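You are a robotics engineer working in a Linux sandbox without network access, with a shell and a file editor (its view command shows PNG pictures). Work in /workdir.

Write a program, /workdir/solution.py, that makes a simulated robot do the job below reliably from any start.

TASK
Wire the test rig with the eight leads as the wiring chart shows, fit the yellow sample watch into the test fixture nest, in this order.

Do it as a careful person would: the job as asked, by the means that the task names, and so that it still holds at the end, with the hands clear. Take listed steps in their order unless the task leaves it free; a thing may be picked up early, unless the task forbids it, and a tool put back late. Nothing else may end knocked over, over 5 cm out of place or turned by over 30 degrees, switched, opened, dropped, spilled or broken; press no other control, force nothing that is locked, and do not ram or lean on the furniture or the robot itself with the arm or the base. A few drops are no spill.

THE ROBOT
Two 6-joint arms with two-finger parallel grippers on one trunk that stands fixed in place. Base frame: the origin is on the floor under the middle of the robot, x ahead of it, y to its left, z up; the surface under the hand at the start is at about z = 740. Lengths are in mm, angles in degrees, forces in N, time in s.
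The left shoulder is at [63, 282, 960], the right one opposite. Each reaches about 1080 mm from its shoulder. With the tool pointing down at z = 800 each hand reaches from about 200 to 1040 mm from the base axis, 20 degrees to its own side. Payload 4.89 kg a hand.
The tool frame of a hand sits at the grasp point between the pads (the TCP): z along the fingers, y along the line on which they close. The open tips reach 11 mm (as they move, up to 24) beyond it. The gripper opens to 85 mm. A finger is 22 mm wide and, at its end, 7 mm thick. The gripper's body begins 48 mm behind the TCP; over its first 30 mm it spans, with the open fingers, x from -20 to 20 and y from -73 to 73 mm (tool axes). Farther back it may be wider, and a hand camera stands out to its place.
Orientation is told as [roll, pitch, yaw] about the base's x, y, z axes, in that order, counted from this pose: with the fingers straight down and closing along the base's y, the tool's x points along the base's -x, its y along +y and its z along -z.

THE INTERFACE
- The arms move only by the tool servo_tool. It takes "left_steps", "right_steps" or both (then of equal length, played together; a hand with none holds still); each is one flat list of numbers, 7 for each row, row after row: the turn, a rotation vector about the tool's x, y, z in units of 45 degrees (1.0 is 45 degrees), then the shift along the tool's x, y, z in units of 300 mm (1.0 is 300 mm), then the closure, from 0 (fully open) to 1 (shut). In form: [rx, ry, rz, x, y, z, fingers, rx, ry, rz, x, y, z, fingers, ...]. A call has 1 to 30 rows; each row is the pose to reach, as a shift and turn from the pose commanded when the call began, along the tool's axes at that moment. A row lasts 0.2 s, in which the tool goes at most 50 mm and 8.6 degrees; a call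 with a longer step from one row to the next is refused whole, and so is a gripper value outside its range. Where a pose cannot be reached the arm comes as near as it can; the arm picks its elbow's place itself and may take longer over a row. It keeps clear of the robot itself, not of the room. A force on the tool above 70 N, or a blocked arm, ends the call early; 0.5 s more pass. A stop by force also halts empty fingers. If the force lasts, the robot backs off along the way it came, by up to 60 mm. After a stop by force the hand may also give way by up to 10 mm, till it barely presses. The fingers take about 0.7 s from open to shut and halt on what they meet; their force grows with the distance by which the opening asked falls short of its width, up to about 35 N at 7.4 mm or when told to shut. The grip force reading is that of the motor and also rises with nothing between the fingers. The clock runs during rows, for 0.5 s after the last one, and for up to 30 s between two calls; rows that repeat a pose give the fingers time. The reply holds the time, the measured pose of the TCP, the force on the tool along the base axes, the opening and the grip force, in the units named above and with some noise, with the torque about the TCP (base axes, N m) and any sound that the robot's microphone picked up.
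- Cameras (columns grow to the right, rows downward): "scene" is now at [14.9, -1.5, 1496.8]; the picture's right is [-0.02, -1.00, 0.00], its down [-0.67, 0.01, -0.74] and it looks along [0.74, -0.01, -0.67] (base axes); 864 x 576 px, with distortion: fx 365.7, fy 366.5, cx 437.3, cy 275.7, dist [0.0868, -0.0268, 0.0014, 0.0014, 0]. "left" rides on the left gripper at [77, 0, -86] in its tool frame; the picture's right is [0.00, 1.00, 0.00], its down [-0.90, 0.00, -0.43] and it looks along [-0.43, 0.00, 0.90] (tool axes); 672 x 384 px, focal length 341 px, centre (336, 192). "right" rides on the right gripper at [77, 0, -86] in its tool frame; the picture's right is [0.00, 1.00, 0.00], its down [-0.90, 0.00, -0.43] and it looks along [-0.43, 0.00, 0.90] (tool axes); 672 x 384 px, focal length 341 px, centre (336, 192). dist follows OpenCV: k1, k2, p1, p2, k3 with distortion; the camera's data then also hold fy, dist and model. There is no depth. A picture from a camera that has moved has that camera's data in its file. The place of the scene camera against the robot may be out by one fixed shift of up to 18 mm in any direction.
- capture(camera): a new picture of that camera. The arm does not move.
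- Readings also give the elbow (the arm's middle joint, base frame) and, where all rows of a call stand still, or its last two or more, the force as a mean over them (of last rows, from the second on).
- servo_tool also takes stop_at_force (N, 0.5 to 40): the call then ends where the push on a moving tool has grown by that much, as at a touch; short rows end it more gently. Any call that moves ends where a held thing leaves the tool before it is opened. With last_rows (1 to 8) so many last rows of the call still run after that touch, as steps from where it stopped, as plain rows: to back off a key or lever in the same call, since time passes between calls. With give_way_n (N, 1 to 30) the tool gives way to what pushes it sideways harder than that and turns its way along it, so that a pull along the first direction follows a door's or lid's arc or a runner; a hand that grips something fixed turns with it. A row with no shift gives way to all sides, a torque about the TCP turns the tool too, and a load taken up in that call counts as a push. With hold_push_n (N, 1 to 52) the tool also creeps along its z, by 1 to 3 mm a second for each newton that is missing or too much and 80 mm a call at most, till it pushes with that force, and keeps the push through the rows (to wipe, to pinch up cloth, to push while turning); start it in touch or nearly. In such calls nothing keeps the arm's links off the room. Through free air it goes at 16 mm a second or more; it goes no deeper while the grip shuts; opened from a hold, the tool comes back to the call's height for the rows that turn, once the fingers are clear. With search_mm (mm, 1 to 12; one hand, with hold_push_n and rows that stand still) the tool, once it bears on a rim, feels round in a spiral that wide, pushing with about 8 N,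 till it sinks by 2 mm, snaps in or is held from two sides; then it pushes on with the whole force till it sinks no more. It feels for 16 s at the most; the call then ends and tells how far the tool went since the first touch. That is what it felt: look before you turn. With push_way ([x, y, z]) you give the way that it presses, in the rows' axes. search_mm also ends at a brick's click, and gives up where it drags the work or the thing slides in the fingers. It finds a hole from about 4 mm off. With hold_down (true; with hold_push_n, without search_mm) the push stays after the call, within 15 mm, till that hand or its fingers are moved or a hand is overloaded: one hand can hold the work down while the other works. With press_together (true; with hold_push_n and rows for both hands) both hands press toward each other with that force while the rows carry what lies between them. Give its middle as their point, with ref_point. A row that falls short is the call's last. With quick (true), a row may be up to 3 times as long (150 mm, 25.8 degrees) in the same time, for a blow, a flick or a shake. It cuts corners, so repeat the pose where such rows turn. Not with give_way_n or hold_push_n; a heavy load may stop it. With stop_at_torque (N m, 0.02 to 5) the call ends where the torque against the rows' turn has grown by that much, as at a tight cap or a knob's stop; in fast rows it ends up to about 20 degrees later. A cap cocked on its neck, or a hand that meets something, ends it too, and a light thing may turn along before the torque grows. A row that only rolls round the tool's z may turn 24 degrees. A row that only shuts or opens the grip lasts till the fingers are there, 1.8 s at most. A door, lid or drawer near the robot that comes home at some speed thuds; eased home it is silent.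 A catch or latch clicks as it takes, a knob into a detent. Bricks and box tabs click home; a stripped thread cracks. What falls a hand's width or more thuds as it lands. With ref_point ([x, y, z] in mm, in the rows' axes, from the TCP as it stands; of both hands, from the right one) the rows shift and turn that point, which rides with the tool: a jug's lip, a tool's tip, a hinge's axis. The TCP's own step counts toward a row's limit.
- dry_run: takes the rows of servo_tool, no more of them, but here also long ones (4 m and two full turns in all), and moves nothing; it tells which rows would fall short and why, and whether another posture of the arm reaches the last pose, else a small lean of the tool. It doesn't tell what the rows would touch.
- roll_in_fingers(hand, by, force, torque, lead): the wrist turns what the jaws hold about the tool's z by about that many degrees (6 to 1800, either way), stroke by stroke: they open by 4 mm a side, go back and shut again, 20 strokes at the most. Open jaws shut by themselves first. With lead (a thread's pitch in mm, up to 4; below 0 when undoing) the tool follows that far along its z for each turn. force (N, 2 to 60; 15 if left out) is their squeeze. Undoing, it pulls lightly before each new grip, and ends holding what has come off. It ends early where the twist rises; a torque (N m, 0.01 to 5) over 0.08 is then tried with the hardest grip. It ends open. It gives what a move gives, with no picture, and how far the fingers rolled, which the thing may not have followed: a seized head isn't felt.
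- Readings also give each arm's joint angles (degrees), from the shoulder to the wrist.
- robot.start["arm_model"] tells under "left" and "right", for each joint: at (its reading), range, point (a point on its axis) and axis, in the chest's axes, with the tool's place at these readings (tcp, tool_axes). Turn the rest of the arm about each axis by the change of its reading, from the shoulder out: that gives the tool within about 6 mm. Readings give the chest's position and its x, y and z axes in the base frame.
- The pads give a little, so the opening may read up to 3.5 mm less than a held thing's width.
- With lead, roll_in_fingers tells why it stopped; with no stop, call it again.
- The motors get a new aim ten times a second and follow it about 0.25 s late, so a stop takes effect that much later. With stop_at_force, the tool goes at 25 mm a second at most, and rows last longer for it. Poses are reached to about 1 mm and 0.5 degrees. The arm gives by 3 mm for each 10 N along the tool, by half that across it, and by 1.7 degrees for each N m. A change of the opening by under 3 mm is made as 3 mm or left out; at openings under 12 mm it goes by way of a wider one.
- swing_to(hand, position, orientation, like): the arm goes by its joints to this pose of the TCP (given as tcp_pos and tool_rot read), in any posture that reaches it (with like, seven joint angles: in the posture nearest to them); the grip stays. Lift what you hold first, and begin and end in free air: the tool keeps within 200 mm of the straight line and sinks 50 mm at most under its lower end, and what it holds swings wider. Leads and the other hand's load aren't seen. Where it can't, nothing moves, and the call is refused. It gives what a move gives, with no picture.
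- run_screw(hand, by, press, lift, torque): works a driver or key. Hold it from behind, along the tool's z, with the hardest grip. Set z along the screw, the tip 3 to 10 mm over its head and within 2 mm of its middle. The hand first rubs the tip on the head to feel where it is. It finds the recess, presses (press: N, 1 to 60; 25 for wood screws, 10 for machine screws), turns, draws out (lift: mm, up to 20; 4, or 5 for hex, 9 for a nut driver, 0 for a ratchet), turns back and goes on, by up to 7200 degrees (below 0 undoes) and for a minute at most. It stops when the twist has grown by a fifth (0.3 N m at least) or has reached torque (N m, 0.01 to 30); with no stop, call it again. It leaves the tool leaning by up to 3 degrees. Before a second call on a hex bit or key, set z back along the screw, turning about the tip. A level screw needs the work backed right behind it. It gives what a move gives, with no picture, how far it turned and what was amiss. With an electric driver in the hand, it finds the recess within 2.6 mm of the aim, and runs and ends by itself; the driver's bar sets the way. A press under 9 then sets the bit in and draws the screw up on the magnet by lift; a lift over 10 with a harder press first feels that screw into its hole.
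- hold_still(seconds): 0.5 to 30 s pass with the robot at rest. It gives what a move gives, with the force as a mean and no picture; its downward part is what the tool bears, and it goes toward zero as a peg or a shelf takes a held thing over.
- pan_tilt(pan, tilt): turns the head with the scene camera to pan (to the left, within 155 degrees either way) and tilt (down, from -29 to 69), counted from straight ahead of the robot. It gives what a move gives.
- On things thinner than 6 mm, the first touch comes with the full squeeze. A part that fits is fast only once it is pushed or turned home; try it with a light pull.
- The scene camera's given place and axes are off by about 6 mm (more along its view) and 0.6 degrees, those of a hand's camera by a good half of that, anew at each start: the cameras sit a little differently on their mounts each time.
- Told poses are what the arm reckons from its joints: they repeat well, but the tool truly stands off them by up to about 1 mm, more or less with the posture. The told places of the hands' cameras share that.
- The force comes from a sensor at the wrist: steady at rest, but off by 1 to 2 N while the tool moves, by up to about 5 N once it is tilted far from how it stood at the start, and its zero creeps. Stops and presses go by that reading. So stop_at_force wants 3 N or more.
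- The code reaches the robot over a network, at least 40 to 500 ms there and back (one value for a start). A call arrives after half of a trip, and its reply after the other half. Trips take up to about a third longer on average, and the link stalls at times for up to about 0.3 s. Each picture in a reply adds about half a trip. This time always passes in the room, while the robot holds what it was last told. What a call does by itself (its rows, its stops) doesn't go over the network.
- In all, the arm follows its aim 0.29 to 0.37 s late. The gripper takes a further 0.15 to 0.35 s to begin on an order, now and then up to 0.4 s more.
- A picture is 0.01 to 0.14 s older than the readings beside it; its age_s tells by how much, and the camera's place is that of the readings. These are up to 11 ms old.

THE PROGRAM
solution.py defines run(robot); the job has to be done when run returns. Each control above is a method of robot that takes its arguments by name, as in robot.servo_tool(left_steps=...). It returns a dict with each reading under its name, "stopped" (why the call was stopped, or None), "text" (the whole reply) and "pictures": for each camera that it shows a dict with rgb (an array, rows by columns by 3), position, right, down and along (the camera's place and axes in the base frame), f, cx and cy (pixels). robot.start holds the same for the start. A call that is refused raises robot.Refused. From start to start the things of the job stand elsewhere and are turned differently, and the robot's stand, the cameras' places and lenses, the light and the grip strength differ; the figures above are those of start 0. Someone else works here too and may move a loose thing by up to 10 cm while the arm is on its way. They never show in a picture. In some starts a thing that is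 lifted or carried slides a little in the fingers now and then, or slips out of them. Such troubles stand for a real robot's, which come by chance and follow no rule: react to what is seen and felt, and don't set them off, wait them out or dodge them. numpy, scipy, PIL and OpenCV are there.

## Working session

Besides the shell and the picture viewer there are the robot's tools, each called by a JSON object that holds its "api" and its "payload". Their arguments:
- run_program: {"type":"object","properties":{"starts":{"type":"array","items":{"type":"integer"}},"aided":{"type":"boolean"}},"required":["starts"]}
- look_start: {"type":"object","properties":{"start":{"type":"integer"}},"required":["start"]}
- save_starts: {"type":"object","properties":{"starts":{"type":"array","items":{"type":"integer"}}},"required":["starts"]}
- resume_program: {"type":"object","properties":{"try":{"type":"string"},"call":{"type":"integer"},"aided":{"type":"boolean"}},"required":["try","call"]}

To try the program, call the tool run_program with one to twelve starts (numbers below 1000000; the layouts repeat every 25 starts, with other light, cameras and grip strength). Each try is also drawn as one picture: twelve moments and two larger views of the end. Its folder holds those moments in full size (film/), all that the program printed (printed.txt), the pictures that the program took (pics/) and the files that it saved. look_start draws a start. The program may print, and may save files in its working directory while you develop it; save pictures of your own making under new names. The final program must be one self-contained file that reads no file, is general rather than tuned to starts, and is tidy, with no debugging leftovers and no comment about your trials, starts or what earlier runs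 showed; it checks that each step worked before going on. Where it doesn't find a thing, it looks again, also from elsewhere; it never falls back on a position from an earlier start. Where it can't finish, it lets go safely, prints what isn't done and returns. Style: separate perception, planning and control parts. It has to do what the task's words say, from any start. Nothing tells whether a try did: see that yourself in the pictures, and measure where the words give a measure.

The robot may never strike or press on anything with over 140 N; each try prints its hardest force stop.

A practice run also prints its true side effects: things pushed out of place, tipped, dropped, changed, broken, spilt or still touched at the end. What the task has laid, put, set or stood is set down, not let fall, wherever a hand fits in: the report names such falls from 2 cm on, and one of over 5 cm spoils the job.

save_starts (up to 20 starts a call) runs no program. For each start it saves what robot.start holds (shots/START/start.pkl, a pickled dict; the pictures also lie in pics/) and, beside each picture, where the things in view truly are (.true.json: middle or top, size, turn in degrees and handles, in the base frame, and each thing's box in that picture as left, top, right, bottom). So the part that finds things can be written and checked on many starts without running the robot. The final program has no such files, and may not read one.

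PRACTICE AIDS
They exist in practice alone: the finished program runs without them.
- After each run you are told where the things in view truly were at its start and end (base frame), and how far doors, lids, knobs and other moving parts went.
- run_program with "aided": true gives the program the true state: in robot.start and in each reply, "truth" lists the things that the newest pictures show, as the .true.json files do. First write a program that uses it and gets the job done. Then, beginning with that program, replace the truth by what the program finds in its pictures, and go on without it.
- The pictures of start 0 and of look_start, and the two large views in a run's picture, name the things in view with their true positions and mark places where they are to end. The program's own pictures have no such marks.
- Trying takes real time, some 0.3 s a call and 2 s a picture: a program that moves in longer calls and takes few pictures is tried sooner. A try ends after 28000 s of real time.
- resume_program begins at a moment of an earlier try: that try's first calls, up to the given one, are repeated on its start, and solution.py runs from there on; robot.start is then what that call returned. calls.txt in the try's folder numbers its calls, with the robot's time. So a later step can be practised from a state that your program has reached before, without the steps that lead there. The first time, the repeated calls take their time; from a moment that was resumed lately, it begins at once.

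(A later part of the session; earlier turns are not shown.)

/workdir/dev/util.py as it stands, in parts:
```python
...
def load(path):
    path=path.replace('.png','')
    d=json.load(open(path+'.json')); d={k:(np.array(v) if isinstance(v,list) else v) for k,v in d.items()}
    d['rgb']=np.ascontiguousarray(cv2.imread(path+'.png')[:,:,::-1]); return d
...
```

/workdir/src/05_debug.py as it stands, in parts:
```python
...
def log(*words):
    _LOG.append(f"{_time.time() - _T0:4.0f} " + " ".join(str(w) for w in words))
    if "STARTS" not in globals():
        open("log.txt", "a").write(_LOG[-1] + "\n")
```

```bash
cd /workdir; cat src/21_colour.py src/22_rig.py; cat dev/sum.py dev/lg.py dev/pic.py dev/lib.py
```

```text
# ---------------------------------------------------------------------------
# Perception: colours and outlines
# ---------------------------------------------------------------------------

HUES = {  # from, to and the usual saturation, against the bench's grey
    "red": (-25.0, 13.5, 0.75), "orange": (13.5, 39.0, 0.65), "yellow": (39.0, 85.0, 0.68),
    "green": (95.0, 175.0, 0.46), "blue": (-175.0, -116.0, 0.58), "purple": (-116.0, -45.0, 0.45),
}


def ramp(values, start, end):
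    return np.clip((values - start) / (end - start), 0.0, 1.0).astype(np.float32)


class Colours:
    """How strongly each pixel of a view shows the colour of each lead."""

    def __init__(self, view, rig):
        self.view, self.scale = view, view.focal / (view.eye[2] - BENCH_HEIGHT)
        rows, columns = view.rgb.shape[:2]
        spots = view.at_height(grid(np.arange(rows), np.arange(columns))[..., ::-1], BENCH_HEIGHT)
        spots = apply(inverse(rig), spots)
        self.bench = (view.clear > 0.5) & (spots[..., 0] > BENCH_FRONT) & (spots[..., 0] < -4.0)
        self.bench &= np.abs(spots[..., 1]) < BENCH_HALF
        plain = self.bench if self.bench.mean() > 0.03 else view.clear > 0.5
        tint = np.median(view.rgb[plain], axis=0)
        smooth = cv2.GaussianBlur(view.rgb, (0, 0), 0.7) / tint
        red, green, blue = np.moveaxis(smooth, -1, 0)
        warm, cold = red - (green + blue) / 2, (green - blue) * 0.866
        self.hue = np.degrees(np.arctan2(cold, warm))
        self.saturation = np.hypot(warm, cold) / np.maximum(smooth.max(-1), 0.45)
        light = smooth.mean(-1)
        level = self.bench_level(light, plain & (self.saturation < 0.15) & (light > 0.36))
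        self.shade, self.darkness = light / level, -np.log(np.clip(smooth.max(-1) / level, 0.06, 1.1))
        self.brightest = np.clip(np.mean(250.0 / tint) / level, 1.12, 1.5)
        self.paints = {}

    def bench_level(self, light, plain):
        """The bench's brightness all over the picture, shadows included."""
        weight = plain[::4, ::4].astype(np.float32)
        small = light[::4, ::4]
        filling = (cv2.GaussianBlur(small * weight, (0, 0), 4) + 1e-4) / (cv2.GaussianBlur(weight, (0, 0), 4) + 1e-4)
        filled = np.clip(np.where(weight > 0, small, filling) * 128, 1, 255).astype(np.uint8)
        window = int(np.clip(5.5 * self.scale, 4, 20)) * 2 + 1
        level = cv2.GaussianBlur(cv2.medianBlur(filled, window).astype(np.float32), (0, 0), 1.5)
        return cv2.resize(level, light.shape[::-1]) / 128

    def paint(self, colour):
        if colour not in self.paints:
            neutral = ramp(self.saturation, 0.32, 0.18)
            if colour == "white":
                paint = ramp((self.shade - 1) / (self.brightest - 1), 0.15, 0.8) * neutral
            elif colour == "black":
                size = int(2.5 * self.scale) * 2 + 1
                gloss = cv2.getStructuringElement(cv2.MORPH_ELLIPSE, (size, size))
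                paint = cv2.morphologyEx(ramp(self.darkness, 0.25, 0.7), cv2.MORPH_CLOSE, gloss) * neutral
            else:
                start, end, usual = HUES[colour]
                paint = ramp(self.saturation, 0.2 * usual, 0.9 * usual)
                paint *= ramp(self.hue, start - 3, start + 3) * ramp(self.hue, end + 3, end - 3)
            self.paints[colour] = paint
        return self.paints[colour]

    def relief(self, colour):
        """An image that falls off at the edges of things of that colour."""
        if colour == "dark":
            return 1.0 - np.minimum(self.shade, 1.3)
        return self.darkness if colour == "black" else self.paint(colour)

    def shows(self, colour, points):
        """The colour's strength at some points, and whether each is in view."""
        return self.view.sample(self.paint(colour), points), self.view.sees(points)


def outline(view, pose, pieces):
    """Points round a thing of convex pieces as a view shows it, with their outward directions.

    The points are in the thing's frame, the directions in the picture.
    """
    shadows = [view.project(apply(pose, piece)).astype(np.float32) for piece in pieces]
    hulls = [cv2.convexHull(shadow, returnPoints=False).ravel() for shadow in shadows]
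    points, outward = [], []
    for index, (piece, shadow, hull) in enumerate(zip(pieces, shadows, hulls)):
        ring = np.append(hull, hull[0])
        sides = np.diff(shadow[ring], axis=0)
        lengths = np.append(0.0, np.cumsum(np.linalg.norm(sides, axis=1)))
        places = np.linspace(0.0, lengths[-1], int(np.clip(lengths[-1] / 2, 12, 90)), endpoint=False)
        rim = np.column_stack([np.interp(places, lengths, piece[ring, axis]) for axis in range(3)])
        along = sides[np.searchsorted(lengths, places, "right") - 1]
        normals = along[:, ::-1] * [1, -1] / np.linalg.norm(along, axis=1, keepdims=True)
        beyond = view.project(apply(pose, rim)) + 1.5 * normals
        free = np.ones(len(rim), bool)
        for other in set(range(len(pieces))) - {index}:
            polygon = shadows[other][hulls[other]]
            free &= [cv2.pointPolygonTest(polygon, tuple(map(float, pixel)), True) < -0.5 for pixel in beyond]
        points.append(rim[free])
        outward.append(normals[free])
    return np.concatenate(points), np.concatenate(outward)


def find_edges(paint, pixels, outward, reach):
    """Where the paint ends along each outward direction, and how sharply."""
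    offsets = np.arange(-reach - 1.5, reach + 1.6, 0.5)
    lines = (pixels[:, None] + offsets[:, None] * outward[:, None]).astype(np.float32)
    profile = cv2.remap(paint, lines[..., 0], lines[..., 1], cv2.INTER_LINEAR)
    drop = np.maximum(profile[:, :-6] - profile[:, 6:], 0.0)
    offsets = offsets[3:-3]
    best = offsets[np.argmax(drop * np.exp(-0.5 * (offsets / reach) ** 2), axis=1)]
    weights = drop ** 3 * (np.abs(offsets - best[:, None]) <= 1.5) + 1e-9
    found = (weights * offsets).sum(1) / weights.sum(1)
    return pixels + found[:, None] * outward, weights.max(1) ** (1 / 3)


def search_outline(picture, colour, pieces, pose, shifts, angles, masked=True):
    """The pose among some shifts and turns whose outline runs best along the colour's edges, and how well."""
    view, relief = picture.view, cv2.GaussianBlur(picture.relief(colour), (0, 0), 0.8)
    slopes = np.dstack([cv2.Sobel(relief, cv2.CV_32F, *order, scale=-0.125) for order in ((1, 0), (0, 1))])
    slopes /= np.linalg.norm(slopes, axis=-1, keepdims=True) + 0.06
    best = (pose, 0.0)
    for angle in angles:
        turned = pose @ frame(axes=turn(Z, angle))
        points, outward = outline(view, turned, pieces)
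        points = apply(turned, points) + (shifts @ pose[:3, :3].T)[:, None]
        agreement = np.maximum((view.sample(slopes, points) * outward).sum(-1), 0.0) ** 2
        seen = view.sees(points) | (not masked)
        scores = (agreement * seen).sum(1) / np.maximum(seen.sum(1), 0.7 * seen.shape[1])
        if scores.max() > best[1]:
            best = (shifted(turned, pose[:3, :3] @ shifts[scores.argmax()]), float(scores.max()))
    return best


def fit_outline(pictures, colour, pieces, pose, spread, reaches=(3.0, 2.0), masked=True):
    """Move a thing till its outline lies on the edges of its colour in some pictures.

    The spread tells how far it may shift and turn along its own axes. Returns the pose
    and the share of the outline in view that found an edge.
    """
    values, spread = np.zeros(7), np.append(spread, 0.5)
    for reach in reaches:
        marks = []
        for picture in pictures:
            view, placed = picture.view, pose @ small_frame(values)
            points, outward = outline(view, placed, pieces)
            seen = view.sees(apply(placed, points)) | (not masked)
            if seen.sum() >= 8:
                points, outward = points[seen], outward[seen]
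                edges, sharpness = find_edges(picture.relief(colour), view.project(apply(placed, points)), outward, reach)
                marks.append((view, points, outward, edges, ramp(sharpness, 0.08, 0.35)))
        if not marks:
            return pose, 0.0

        def misses(trial):
            moved = pose @ small_frame(trial)
            return np.concatenate([((view.project(apply(moved, points)) - edges) * outward).sum(1) + trial[6]
                                   for view, points, outward, edges, _ in marks])

        trust = np.concatenate([mark[4] for mark in marks])
        for _ in range(3):
            now = misses(values)
            slopes = np.column_stack([(misses(values + 0.01 * step) - now) / 0.01 for step in np.eye(7)])
            weights = trust / (1 + (now / (0.4 * reach)) ** 2) / 1.5 ** 2
            values = values - np.linalg.solve(slopes.T @ (slopes * weights[:, None]) + np.diag(spread ** -2.0),
                                              slopes.T @ (weights * now) + values / spread ** 2)
    return pose @ small_frame(values), float(np.mean(trust * (np.abs(misses(values)) < 1.3)))

# ---------------------------------------------------------------------------
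# Perception: the rig
# ---------------------------------------------------------------------------

def socket_place(name):
    return np.array([0.0, SOCKETS[name], 0.0])


def socket_response(grey, step):
    """Likeness to a socket's dark disc all over a front view with cells of that size."""
    reach = int(11.5 / step)
    span = np.arange(-reach, reach + 1) * step
    disc = np.clip(np.linalg.norm(grid(span, span), axis=-1) - SOCKET_RADIUS + 0.5, 0, 1)
    response = cv2.matchTemplate(grey, disc.astype(np.float32), cv2.TM_CCOEFF_NORMED)
    return np.pad(response, reach, constant_values=-1)


def find_rig(views):
    """The rig's rough frame from the pattern of its sockets, or None."""
    height = BENCH_HEIGHT + SOCKET_HEIGHT
    spots = []
    for view in views:
        grey, found = view.grey(), []
        for distance in np.arange(760.0, 1060.0, 20.0):
            points = grid([distance], view.eye[1] + np.arange(-450.0, 450.0), height + np.arange(-26.0, 27.0))[0]
            response = socket_response(view.sample(grey, points), 1.0)
            response[ndimage.minimum_filter(view.sample(view.clear, points), 15) < 0.5] = 0
            for cell in map(tuple, peaks(response, 0.72, 15)):
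                found.append((*view.at_height(view.project(points[cell]), height)[:2], response[cell]))
        spots += found
    if len(spots) < 8:
        return None
    spots = np.array(spots)
    offsets = np.array(list(SOCKETS.values()))
    best = (0.0, None)
    for angle in np.arange(-15.0, 15.1, 1.0):
        local = spots[:, :2] @ turn(Z, angle)[:2, :2]
        origins = np.unique(np.round((local[:, None] - np.outer(offsets, [0, 1])).reshape(-1, 2) / 4), axis=0) * 4
        votes = np.zeros(len(origins))
        for offset in offsets:
            misses = ((origins[:, None] + [0, offset] - local) ** 2 / [12.0 ** 2, 8.0 ** 2]).sum(-1)
            votes += (np.exp(-misses) * spots[:, 2] ** 3).max(1)
        if votes.max() > best[0]:
            best = (votes.max(), frame(turn(Z, angle) @ [*origins[votes.argmax()], height], turn(Z, angle)))
    return best[1] if best[0] > 3.5 else None


def see_socket(view, rig, name, leeway, likeness=0.82):
    """The pixel of an empty socket's middle near its expected place, or None."""
    step = 0.4
    span = np.arange(-12.0 - leeway, 12.0 + leeway, step)
    points = apply(rig, socket_place(name) + grid([0.0], span, span)[0])
    facing = unit(apply(rig, socket_place(name)) - view.eye) @ rig[:3, 0]
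    if facing < 0.3 or view.sample(view.clear, points).mean() < 0.8:
        return None
    response = socket_response(view.sample(view.grey(), points), step)
    cell = fine_peak(np.where(response > -1, response, -1)[28:-28, 28:-28])
    if cell is None or response.max() < likeness:
        return None
    return view.project(apply(rig, socket_place(name) + [0.0, *(span[28] + cell * step)]))


def calibrate(views, rig):
    """Fit the rig's frame and the camera's mount to the sockets in one hand's views.

    Returns the two frames, or None where too few sockets agree.
    """
    unknown = np.zeros(12)
    spread = np.array([6.0, 6.0, 8.0, 0.7, 0.7, 0.7, 50.0, 50.0, 50.0, 0.3, 0.001, 5.0])
    for leeway in (12.0, 4.0):
        sightings = []
        for view in views:
            view.remount(small_frame(unknown[:6]))
            seen = {name: see_socket(view, rig @ small_frame(unknown[6:]), name, leeway) for name in SOCKETS}
            names = [name for name in seen if seen[name] is not None]
            if names:
                sightings.append((view, np.array([socket_place(n) for n in names]), np.array([seen[n] for n in names])))
        if len(sightings) < 4:
            return None

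        def misses(values):
            mount, placed = small_frame(values[:6]), rig @ small_frame(values[6:])
            return np.concatenate([(view.project(apply(placed, places), view.told @ mount) - pixels).ravel()
                                   for view, places, pixels in sightings])

        unknown = least_squares(lambda values: np.concatenate([misses(values) / 0.4, values / spread]),
                                unknown, loss="soft_l1").x
    if np.sum(np.abs(misses(unknown)) < 1.0) < 36:
        return None
    return rig @ small_frame(unknown[6:]), small_frame(unknown[:6])

import sys,glob,re
run=sys.argv[1]
for d in sorted(glob.glob(f'/workdir/runs/{run}_start*'),key=lambda d:int(d.split('start')[1])):
    L=[l.rstrip() for l in open(d+'/log.txt')]
    ev=[]; n=0; cur=''
    for l in L:
        t=l.split(None,1)[1]
        if t.startswith('pic'): n+=1
        if t.startswith('PLUG'): cur=t.split()[1]+'>'+t.split('->')[1].strip()
        if t.startswith(('TROUBLE','PRESS','REWORK','lay','draw')): ev.append(f'[{n}] '+t[:70])
        if t.startswith('poke') and not t.startswith('poke (0.0, 0.0)'): ev.append(f'[{n}] {cur} '+t[:30])
        if t.startswith('push 11'): ev.append(f'[{n}] {cur} '+t[:42])
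        if t.startswith('watch set') and '(0.0, 0.0)' not in t: ev.append(f'[{n}] '+t[:60])
        if t.startswith('held'):
            m=re.search(r'slip \[([^\]]*)\] \[([^\]]*)\] (\S+)',t); s=[float(x) for x in m[1].split()]; r=[float(x) for x in m[2].split()]
            if abs(s[0])>2.5 or abs(r[1])>2.5: ev.append(f'[{n}] {cur} slip {s[0]} pitch {r[1]} ({m[3]})')
    print(d.split('/')[-1],n,'pics',open(d+'/printed.txt').read().strip().splitlines()[-1][:150])
    for e in ev[:int(sys.argv[2]) if len(sys.argv)>2 else 14]: print('    ',e)
import sys
# lg.py run_start from to : log lines between picture numbers
n=0
for l in open(f'/workdir/runs/{sys.argv[1]}/log.txt'):
    t=l.rstrip().split(None,1)[1]
    if t.startswith('pic'): n+=1; continue
    if int(sys.argv[2])<=n<=int(sys.argv[3]) and not t.startswith(('seating','heard') if len(sys.argv)<5 else ('xx',)):
        if t.startswith('STOP'): t='STOP '+t[95:]
        print(f'[{n}]',t[:200].replace('Grasp','').replace('opening','op').replace('shallow','sh'))
import sys,glob,subprocess
# pic.py run_start cols scale n1 n2 ... (n = index among the program's own pictures, from 1)
fs=sorted((f for f in glob.glob(f'/workdir/runs/{sys.argv[1]}/pics/*.png') if '/000_' not in f),key=lambda f:int(f.split('/')[-1].split('_')[0]))
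subprocess.run(['python3','/workdir/dev/mont.py','/workdir/tmp/m.png',sys.argv[2],sys.argv[3]]+[fs[int(n)-1] for n in sys.argv[4:]])
import sys, json, glob, os, pickle, time
import numpy as np, cv2
np.set_printoptions(suppress=True, precision=2, linewidth=200)
exec(''.join(open(f).read() for f in sorted(glob.glob('/workdir/src/[0-9]*.py'))))
CAM_IN_TOOL=frame(CAMERA_PLACE,np.column_stack([[0,1,0],[-0.9028,0,-0.4301],[-0.4301,0,0.9028]]))
def load_view(path,mount=np.eye(4),opening=85):
    path=path.replace('.png','')
    d=json.load(open(path+'.json')); d['rgb']=cv2.imread(path+'.png')[:,:,::-1]
    told=frame(d['position'],np.column_stack([d['right'],d['down'],d['along']]))
    v=View(d,mount,told@inverse(CAM_IN_TOOL),opening); v.path=path; return v
def save(path,rgb,scale=1):
    im=np.clip(rgb,0,255).astype(np.uint8)
    if im.ndim==3: im=im[:,:,::-1]
    if scale!=1: im=cv2.resize(im,None,fx=scale,fy=scale,interpolation=cv2.INTER_CUBIC if scale>1 else cv2.INTER_AREA)
    cv2.imwrite(path,im)
def tile(ims,cols):
    ims=[i if i.ndim==3 else np.dstack([i]*3) for i in ims]
    h=max(i.shape[0] for i in ims); w=max(i.shape[1] for i in ims)
    ims=[np.pad(i,((0,h-i.shape[0]),(0,w-i.shape[1]),(0,0))) for i in ims]
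    while len(ims)%cols: ims.append(ims[0]*0)
    return np.vstack([np.hstack(ims[i:i+cols]) for i in range(0,len(ims),cols)])
STARTS=[1,2,3,4,5,6,7,8,9,10,11,25]
def load_start(s,run='007'):
    d=f'/workdir/runs/{run}_start{s}'
    log=pickle.load(open(glob.glob(d+'/**/log.pkl',recursive=True)[0],'rb'))
    out={'truth':log['truth']}
    for side in ('left','right'):
        rig,mount=log[side]
        fs=sorted(glob.glob(f'{d}/pics/*_{side}.png'))
        V=[load_view(f,mount) for f in fs]
        out[side]=dict(rig=rig,mount=mount,start=V[0],cal=V[1:8],over=V[8:11],close=V[11:])
    return out
def true_plugs(D):
    out=[]
    for t in D['truth']:
        c=t['name'].split()[0]; h=t['yaw']-90
        out.append(Plug(c,frame(np.array(t['centre'])-(2 if PIN[c]>10 else 0)*(turn(Z,h)@X),turn(Z,h)),1))
    return out
```

View /workdir/runs/012_start26/film.png

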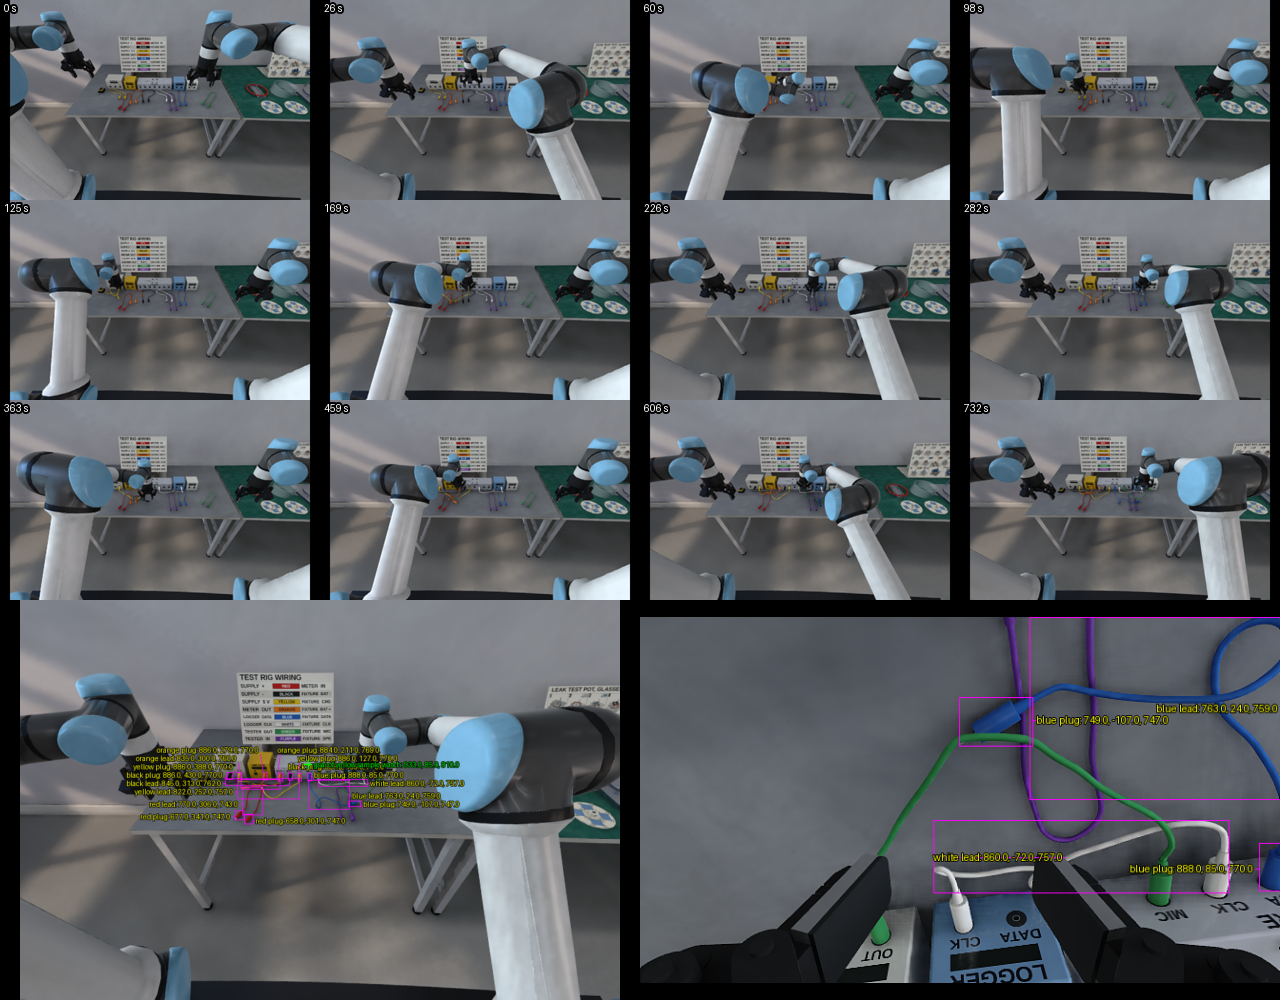

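View /workdir/runs/012_start28/film.png

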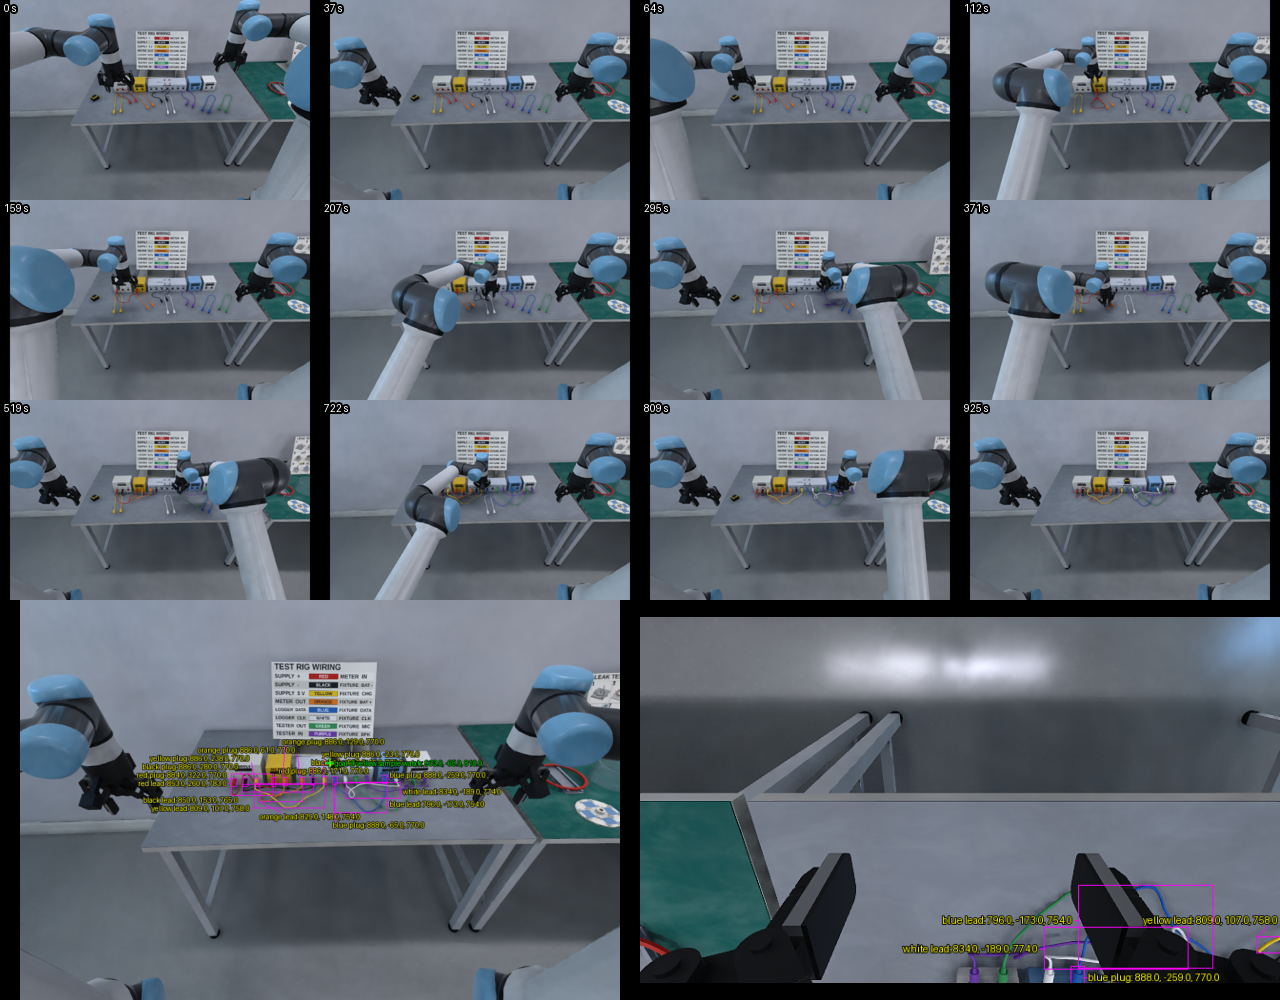

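```bash
cd /workdir; cat > dev/lay.py <<'E'
import re,glob,numpy as np,cv2
COL=dict(red=(0,0,220),bla=(0,0,0),yel=(0,220,230),ora=(0,130,255),blu=(220,80,0),whi=(255,255,255),gre=(0,160,0),pur=(170,0,140))
def layouts():
    out={}
    for s in range(25,37):
        d=f'/workdir/runs/012_start{s}'
        rig=np.load(d+'/left_cal.npy')[0]
        l=[l for l in open(d+'/log.txt') if 'survey left' in l][0]
        P=[(c,float(x)-rig[0,3],float(y)-rig[1,3],float(h)) for c,x,y,h in re.findall(r'(\w{3})\((-?\d+),(-?\d+),(-?\d+)\)',l)]
        w=[l for l in open(d+'/log.txt') if 'watch at' in l]
        out[s]=(rig,P,w[0].strip() if w else '')
    return out
if __name__=='__main__':
    ims=[]
    S=dict(red=(387,236),bla=(345,84),yel=(303,42),ora=(194,126),blu=(-194,0),whi=(-236,-42),gre=(-303,-84),pur=(-345,-126))
    for s,(rig,P,w) in layouts().items():
        im=np.full((320,1000,3),150,np.uint8)
        f=lambda x,y:(int(500-y),int(15-x))
        for c,ys in S.items():
            for y in ys: cv2.circle(im,f(0,y),7,COL[c],-1)
        for c,x,y,h in P:
            d=np.array([np.cos(np.radians(h)),np.sin(np.radians(h))]); p=np.array([x,y])
            cv2.line(im,f(*(p-8*d)),f(*(p+8*d)),COL[c],14); cv2.line(im,f(*p),f(*(p-140*d)),COL[c],3)
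        for x in (-100,-150,-200,-250): cv2.line(im,f(x,500),f(x,-500),(120,120,120),1)
        cv2.putText(im,f'{s} rig y {rig[1,3]:.0f}',(5,305),0,.9,(0,0,0),2)
        cv2.rectangle(im,(0,0),(999,319),(0,0,0),2)
        ims.append(im); print(s,len(P),w)
    cv2.imwrite('/workdir/tmp/m.png',cv2.resize(np.vstack([np.hstack(ims[i:i+2]) for i in range(0,12,2)]),None,fx=.62,fy=.62,interpolation=cv2.INTER_AREA))
E
python3 dev/lay.py; python3 - <<'E'
import json,glob
for s in range(12):
    T={}
    for f in glob.glob(f'/workdir/shots/{s}/pics/*.true.json'):
        d=json.load(open(f))
        for t in (d if isinstance(d,list) else d.get('things',[])): T[t['name']]=t
    print(s,[(n[:22],t.get('centre',t.get('top'))) for n,t in T.items() if 'watch' in n or 'nest' in n])
E
```

```text
25 16 2497  watch at (array([-140. ,  359.1,   -1.1]), 36)
26 16 
27 16 
28 16 2184  watch at (array([-65.9, 540.6,  -0.5]), 139)
29 16 
30 16 2786  watch at (array([-93.5, 504.3,  -1.2]), 96)
31 16 2556  watch at (array([-93.1, 532.7,  -2. ]), 92)
32 16 
33 16 
34 16 
35 16 
36 16 2317  watch at (array([-64. , 460.2,  -1.7]), 35)
0 []
1 []
2 []
3 []
4 []
5 []
6 []
7 []
8 []
9 []
10 []
11 []
```

View /workdir/tmp/m.png

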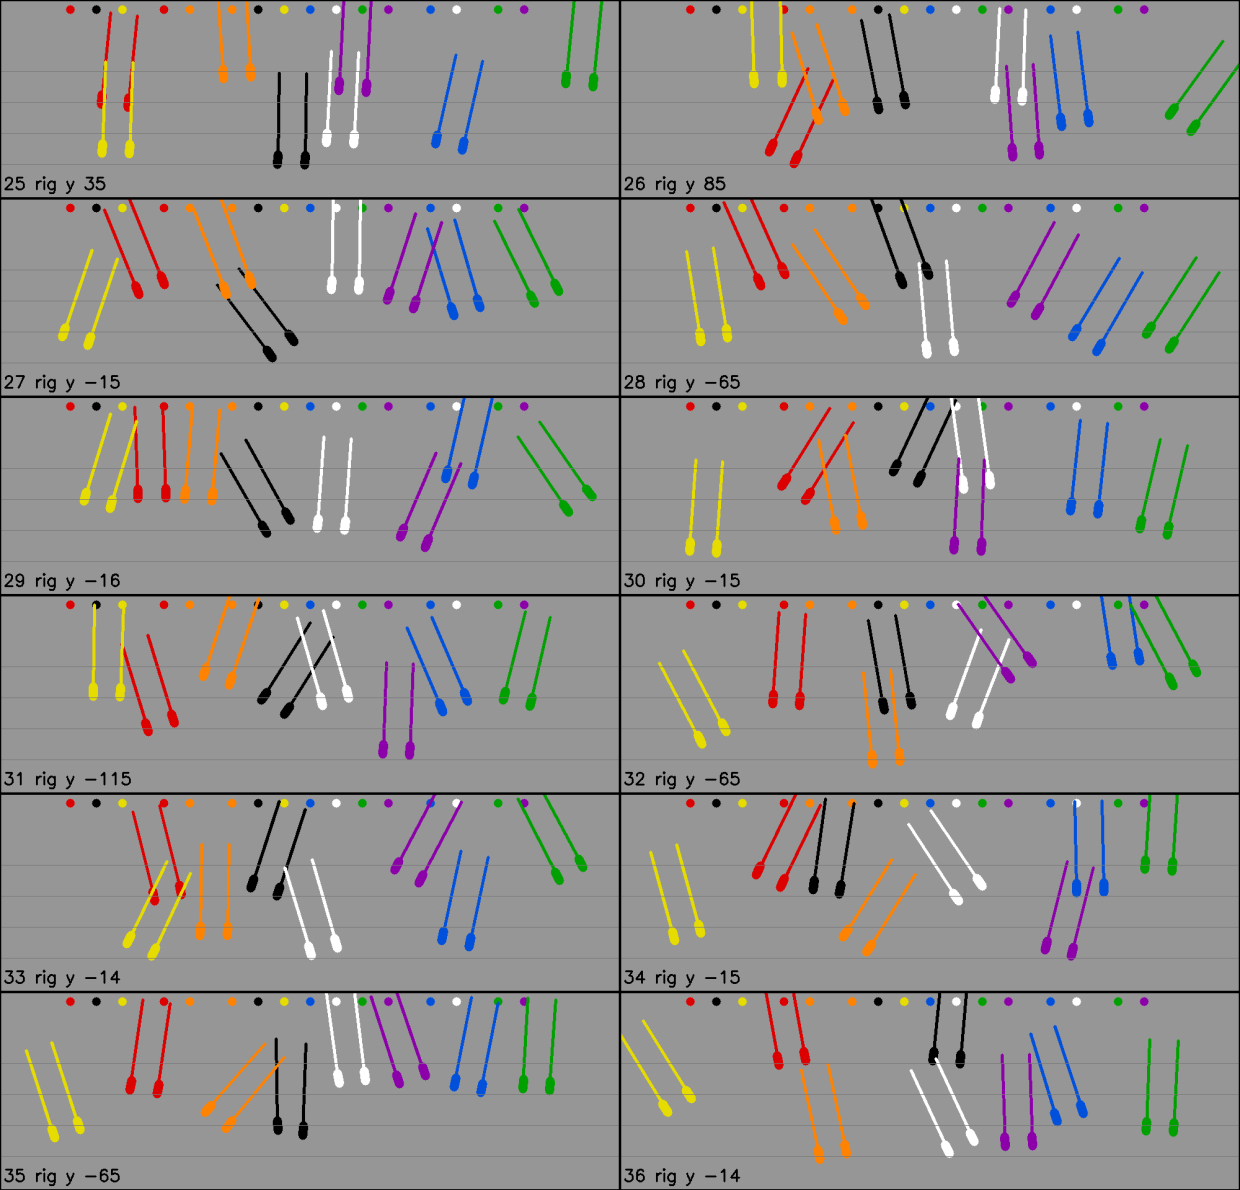

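```bash
cd /workdir; python3 - <<'E'
import re,glob
import numpy as np
sn=[]
for s in range(25,37):
    L=[l.rstrip().split(None,1)[1] for l in open(f'runs/012_start{s}/log.txt')]
    cur='';n=0;shown=0
    for i,t in enumerate(L):
        if t.startswith('pic'): n+=1
        if t.startswith('PLUG'): cur=t.split()[1]+'>'+t.split('->')[1].strip()
        if t.startswith('push'):
            snap='snap' in L[i-1]
            if snap: sn.append(float(t.split()[1]))
            if t.startswith('push 11') and not snap and shown<2:
                shown+=1
                print(s,n,cur); 
                for u in L[i-5:i+1]:
                    if u.startswith(('push','poke','held')): print('     ',u[:110])
print({v:sn.count(v) for v in set(sn)})
E
grep -h "^ *[0-9]* *push 5" runs/012_start28/log.txt | cut -c1-80 | head -16; tail -c 1500 runs/012_start28/printed.txt; ls runs/012_start28
```

```text
27 69 green>fixture mic right 154
      held [-3.   0.  18.1] slip [-0.5  0.4 -0.1] [ 0.  -0.3 -0.6] 0.72
      poke (0.0, 0.0) depth 5.0 load [-4.5 -0.2  0.4] off [-0.3  0.1]
      push 5.0 gap 3.0 load [-26.7  -2.6   4.1] off [0.3 0.8]
      push 8.0 gap 2.7 load [-35.9  -4.    5.5] off [0.4 0.9]
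      push 11.0 gap 0.9 load [-38.   -4.5   4.5] off [ 0.3 -0.7]
27 95 blue>logger data right 142
      held [ 0.2 -0.  19.6] slip [-1.2  0.4 -0. ] [ 0.  -0.2 -0.7] 0.82
      poke (0.0, 0.0) depth 5.1 load [-5.5 -0.4  0.1] off [ 0.2 -0.2]
      push 5.0 gap 2.5 load [-22.6  -0.8   4. ] off [-0.  -0.2]
      push 8.0 gap 1.9 load [-32.8  -1.9   5.1] off [0.1 0.1]
      push 11.0 gap 1.7 load [-38.9  -2.8   6.2] off [0.1 0.2]
29 100 white>fixture clk right -176
      poke (0.0, 0.0) depth 0.5 load [-20.   -1.9   1.3] off [0.4 0.4]
      poke (0.0, 1.8) depth 4.7 load [-7.2 -0.8  1. ] off [0.1 0.1]
      push 5.0 gap 3.4 load [-27.3  -2.8   3.1] off [ 0.1 -0.4]
      push 8.0 gap 1.1 load [-29.1  -3.3   2.2] off [ 0.4 -1.1]
      push 11.0 gap -0.6 load [-31.3  -3.5  -0.1] off [ 0.4 -1.5]
29 113 white>logger clk right -42
      held [-2.7 -0.  22.5] slip [-0.3  0.2  0. ] [-0.  -0.2 -0.2] 0.33
      poke (0.0, 0.0) depth 2.5 load [-13.6  -1.2   2.7] off [-0.  -0.6]
      push 5.0 gap 6.3 load [-32.8  -0.5  -6.6] off [ 0.6 -7.2]
      push 8.0 gap 4.7 load [-37.5   0.   -7.7] off [ 0.7 -8.5]
      push 11.0 gap -1.9 load [-26.9  -0.8  -7.5] off [ 0.2 -6.6]
30 111 green>fixture mic right -167
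      held [-3.2  0.  19.3] slip [ 0.4  0.1 -0. ] [-0.  -0.5  0.1] 0.86
      poke (0.0, 0.0) depth 4.8 load [-6.6  0.1  1.4] off [ 0.2 -0.4]
      push 5.0 gap 2.5 load [-26.4  -3.6   4.8] off [0.5 0.1]
      push 8.0 gap 1.4 load [-30.6  -3.9   4.4] off [ 0.7 -0.7]
      push 11.0 gap 0.0 load [-34.8  -4.1   3.6] off [ 0.7 -1.5]
31 35 orange>fixture bat+ left 198
      held [-3.7 -0.  20.1] slip [ 0.3  0.9 -0. ] [-0.   0.2 -0.2] 0.77
      poke (0.0, 0.0) depth 5.0 load [-6.6  0.8  2.1] off [-1. -0.]
      push 5.0 gap 2.2 load [-25.3   5.9   6.5] off [-0.4  0.5]
      push 8.0 gap 2.2 load [-34.7   7.9   7.5] off [-0.5  0.6]
      push 11.0 gap -0.7 load [-34.7   7.8   5.6] off [-0.6 -0.6]
32 32 blue>fixture data right 171
      held [-2.7  0.  19.5] slip [-2.7 -0.  -0. ] [ 0.  -0.2 -0.4] 0.84
      poke (0.0, 0.0) depth 3.3 load [-8.9 -1.   1.8] off [0.1 0. ]
      push 5.0 gap 3.6 load [-26.7  -4.5   4.7] off [ 0.5 -0.4]
      push 8.0 gap 1.1 load [-27.1  -5.7   2.4] off [ 0.4 -1. ]
      push 11.0 gap -2.5 load [-30.4  -6.3   4.3] off [ 0.4 -0.8]
{8.0: 3, 5.0: 159}
 238  push 5.0 gap -0.7 load [-14.    2.3   2.5] off [-0.3 -0.1]
 358  push 5.0 gap -0.1 load [-15.   -1.1   2.9] off [-0.1 -0. ]
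 470  push 5.0 gap -0.3 load [-15.    3.2   2.7] off [ 0.  -0.1]
 627  push 5.0 gap -0.7 load [-16.3   2.9   3. ] off [-0.   0.3]
 751  push 5.0 gap 0.2 load [-17.9  -2.4   3.4] off [0.1 0.3]
 850  push 5.0 gap -0.1 load [-17.5  -2.8   2.8] off [-1.  -0.1]
 961  push 5.0 gap -0.4 load [-13.9   2.7   2.6] off [ 0.1 -0.4]
1061  push 5.0 gap -0.7 load [-11.9   1.4   2.1] off [0.1 0.2]
1175  push 5.0 gap 0.0 load [-18.3  -1.3   3.4] off [-0.7  0.2]
1307  push 5.0 gap -0.1 load [-17.1  -2.2   1.8] off [0.3 0.5]
1432  push 5.0 gap -0.1 load [-16.6  -1.1   3.3] off [0.  0.5]
1554  push 5.0 gap -0.1 load [-15.9  -4.1   1.8] off [0.2 0.1]
1710  push 5.0 gap -0.4 load [-15.3   1.7   1.9] off [-0.   0.2]
1848  push 5.0 gap -0.4 load [-15.2   3.4   2.5] off [-0.1  0.3]
1973  push 5.0 gap -1.8 load [-12.7  -0.8   1.9] off [0.1 0.3]
2108  push 5.0 gap -0.0 load [-16.7  -0.1   2.1] off [-0.2 -0. ]
All eight leads are wired and the watch is in its nest.
calls.txt
film.png
left_cal.npy
log.txt
printed.txt
right_cal.npy
solution.py
```

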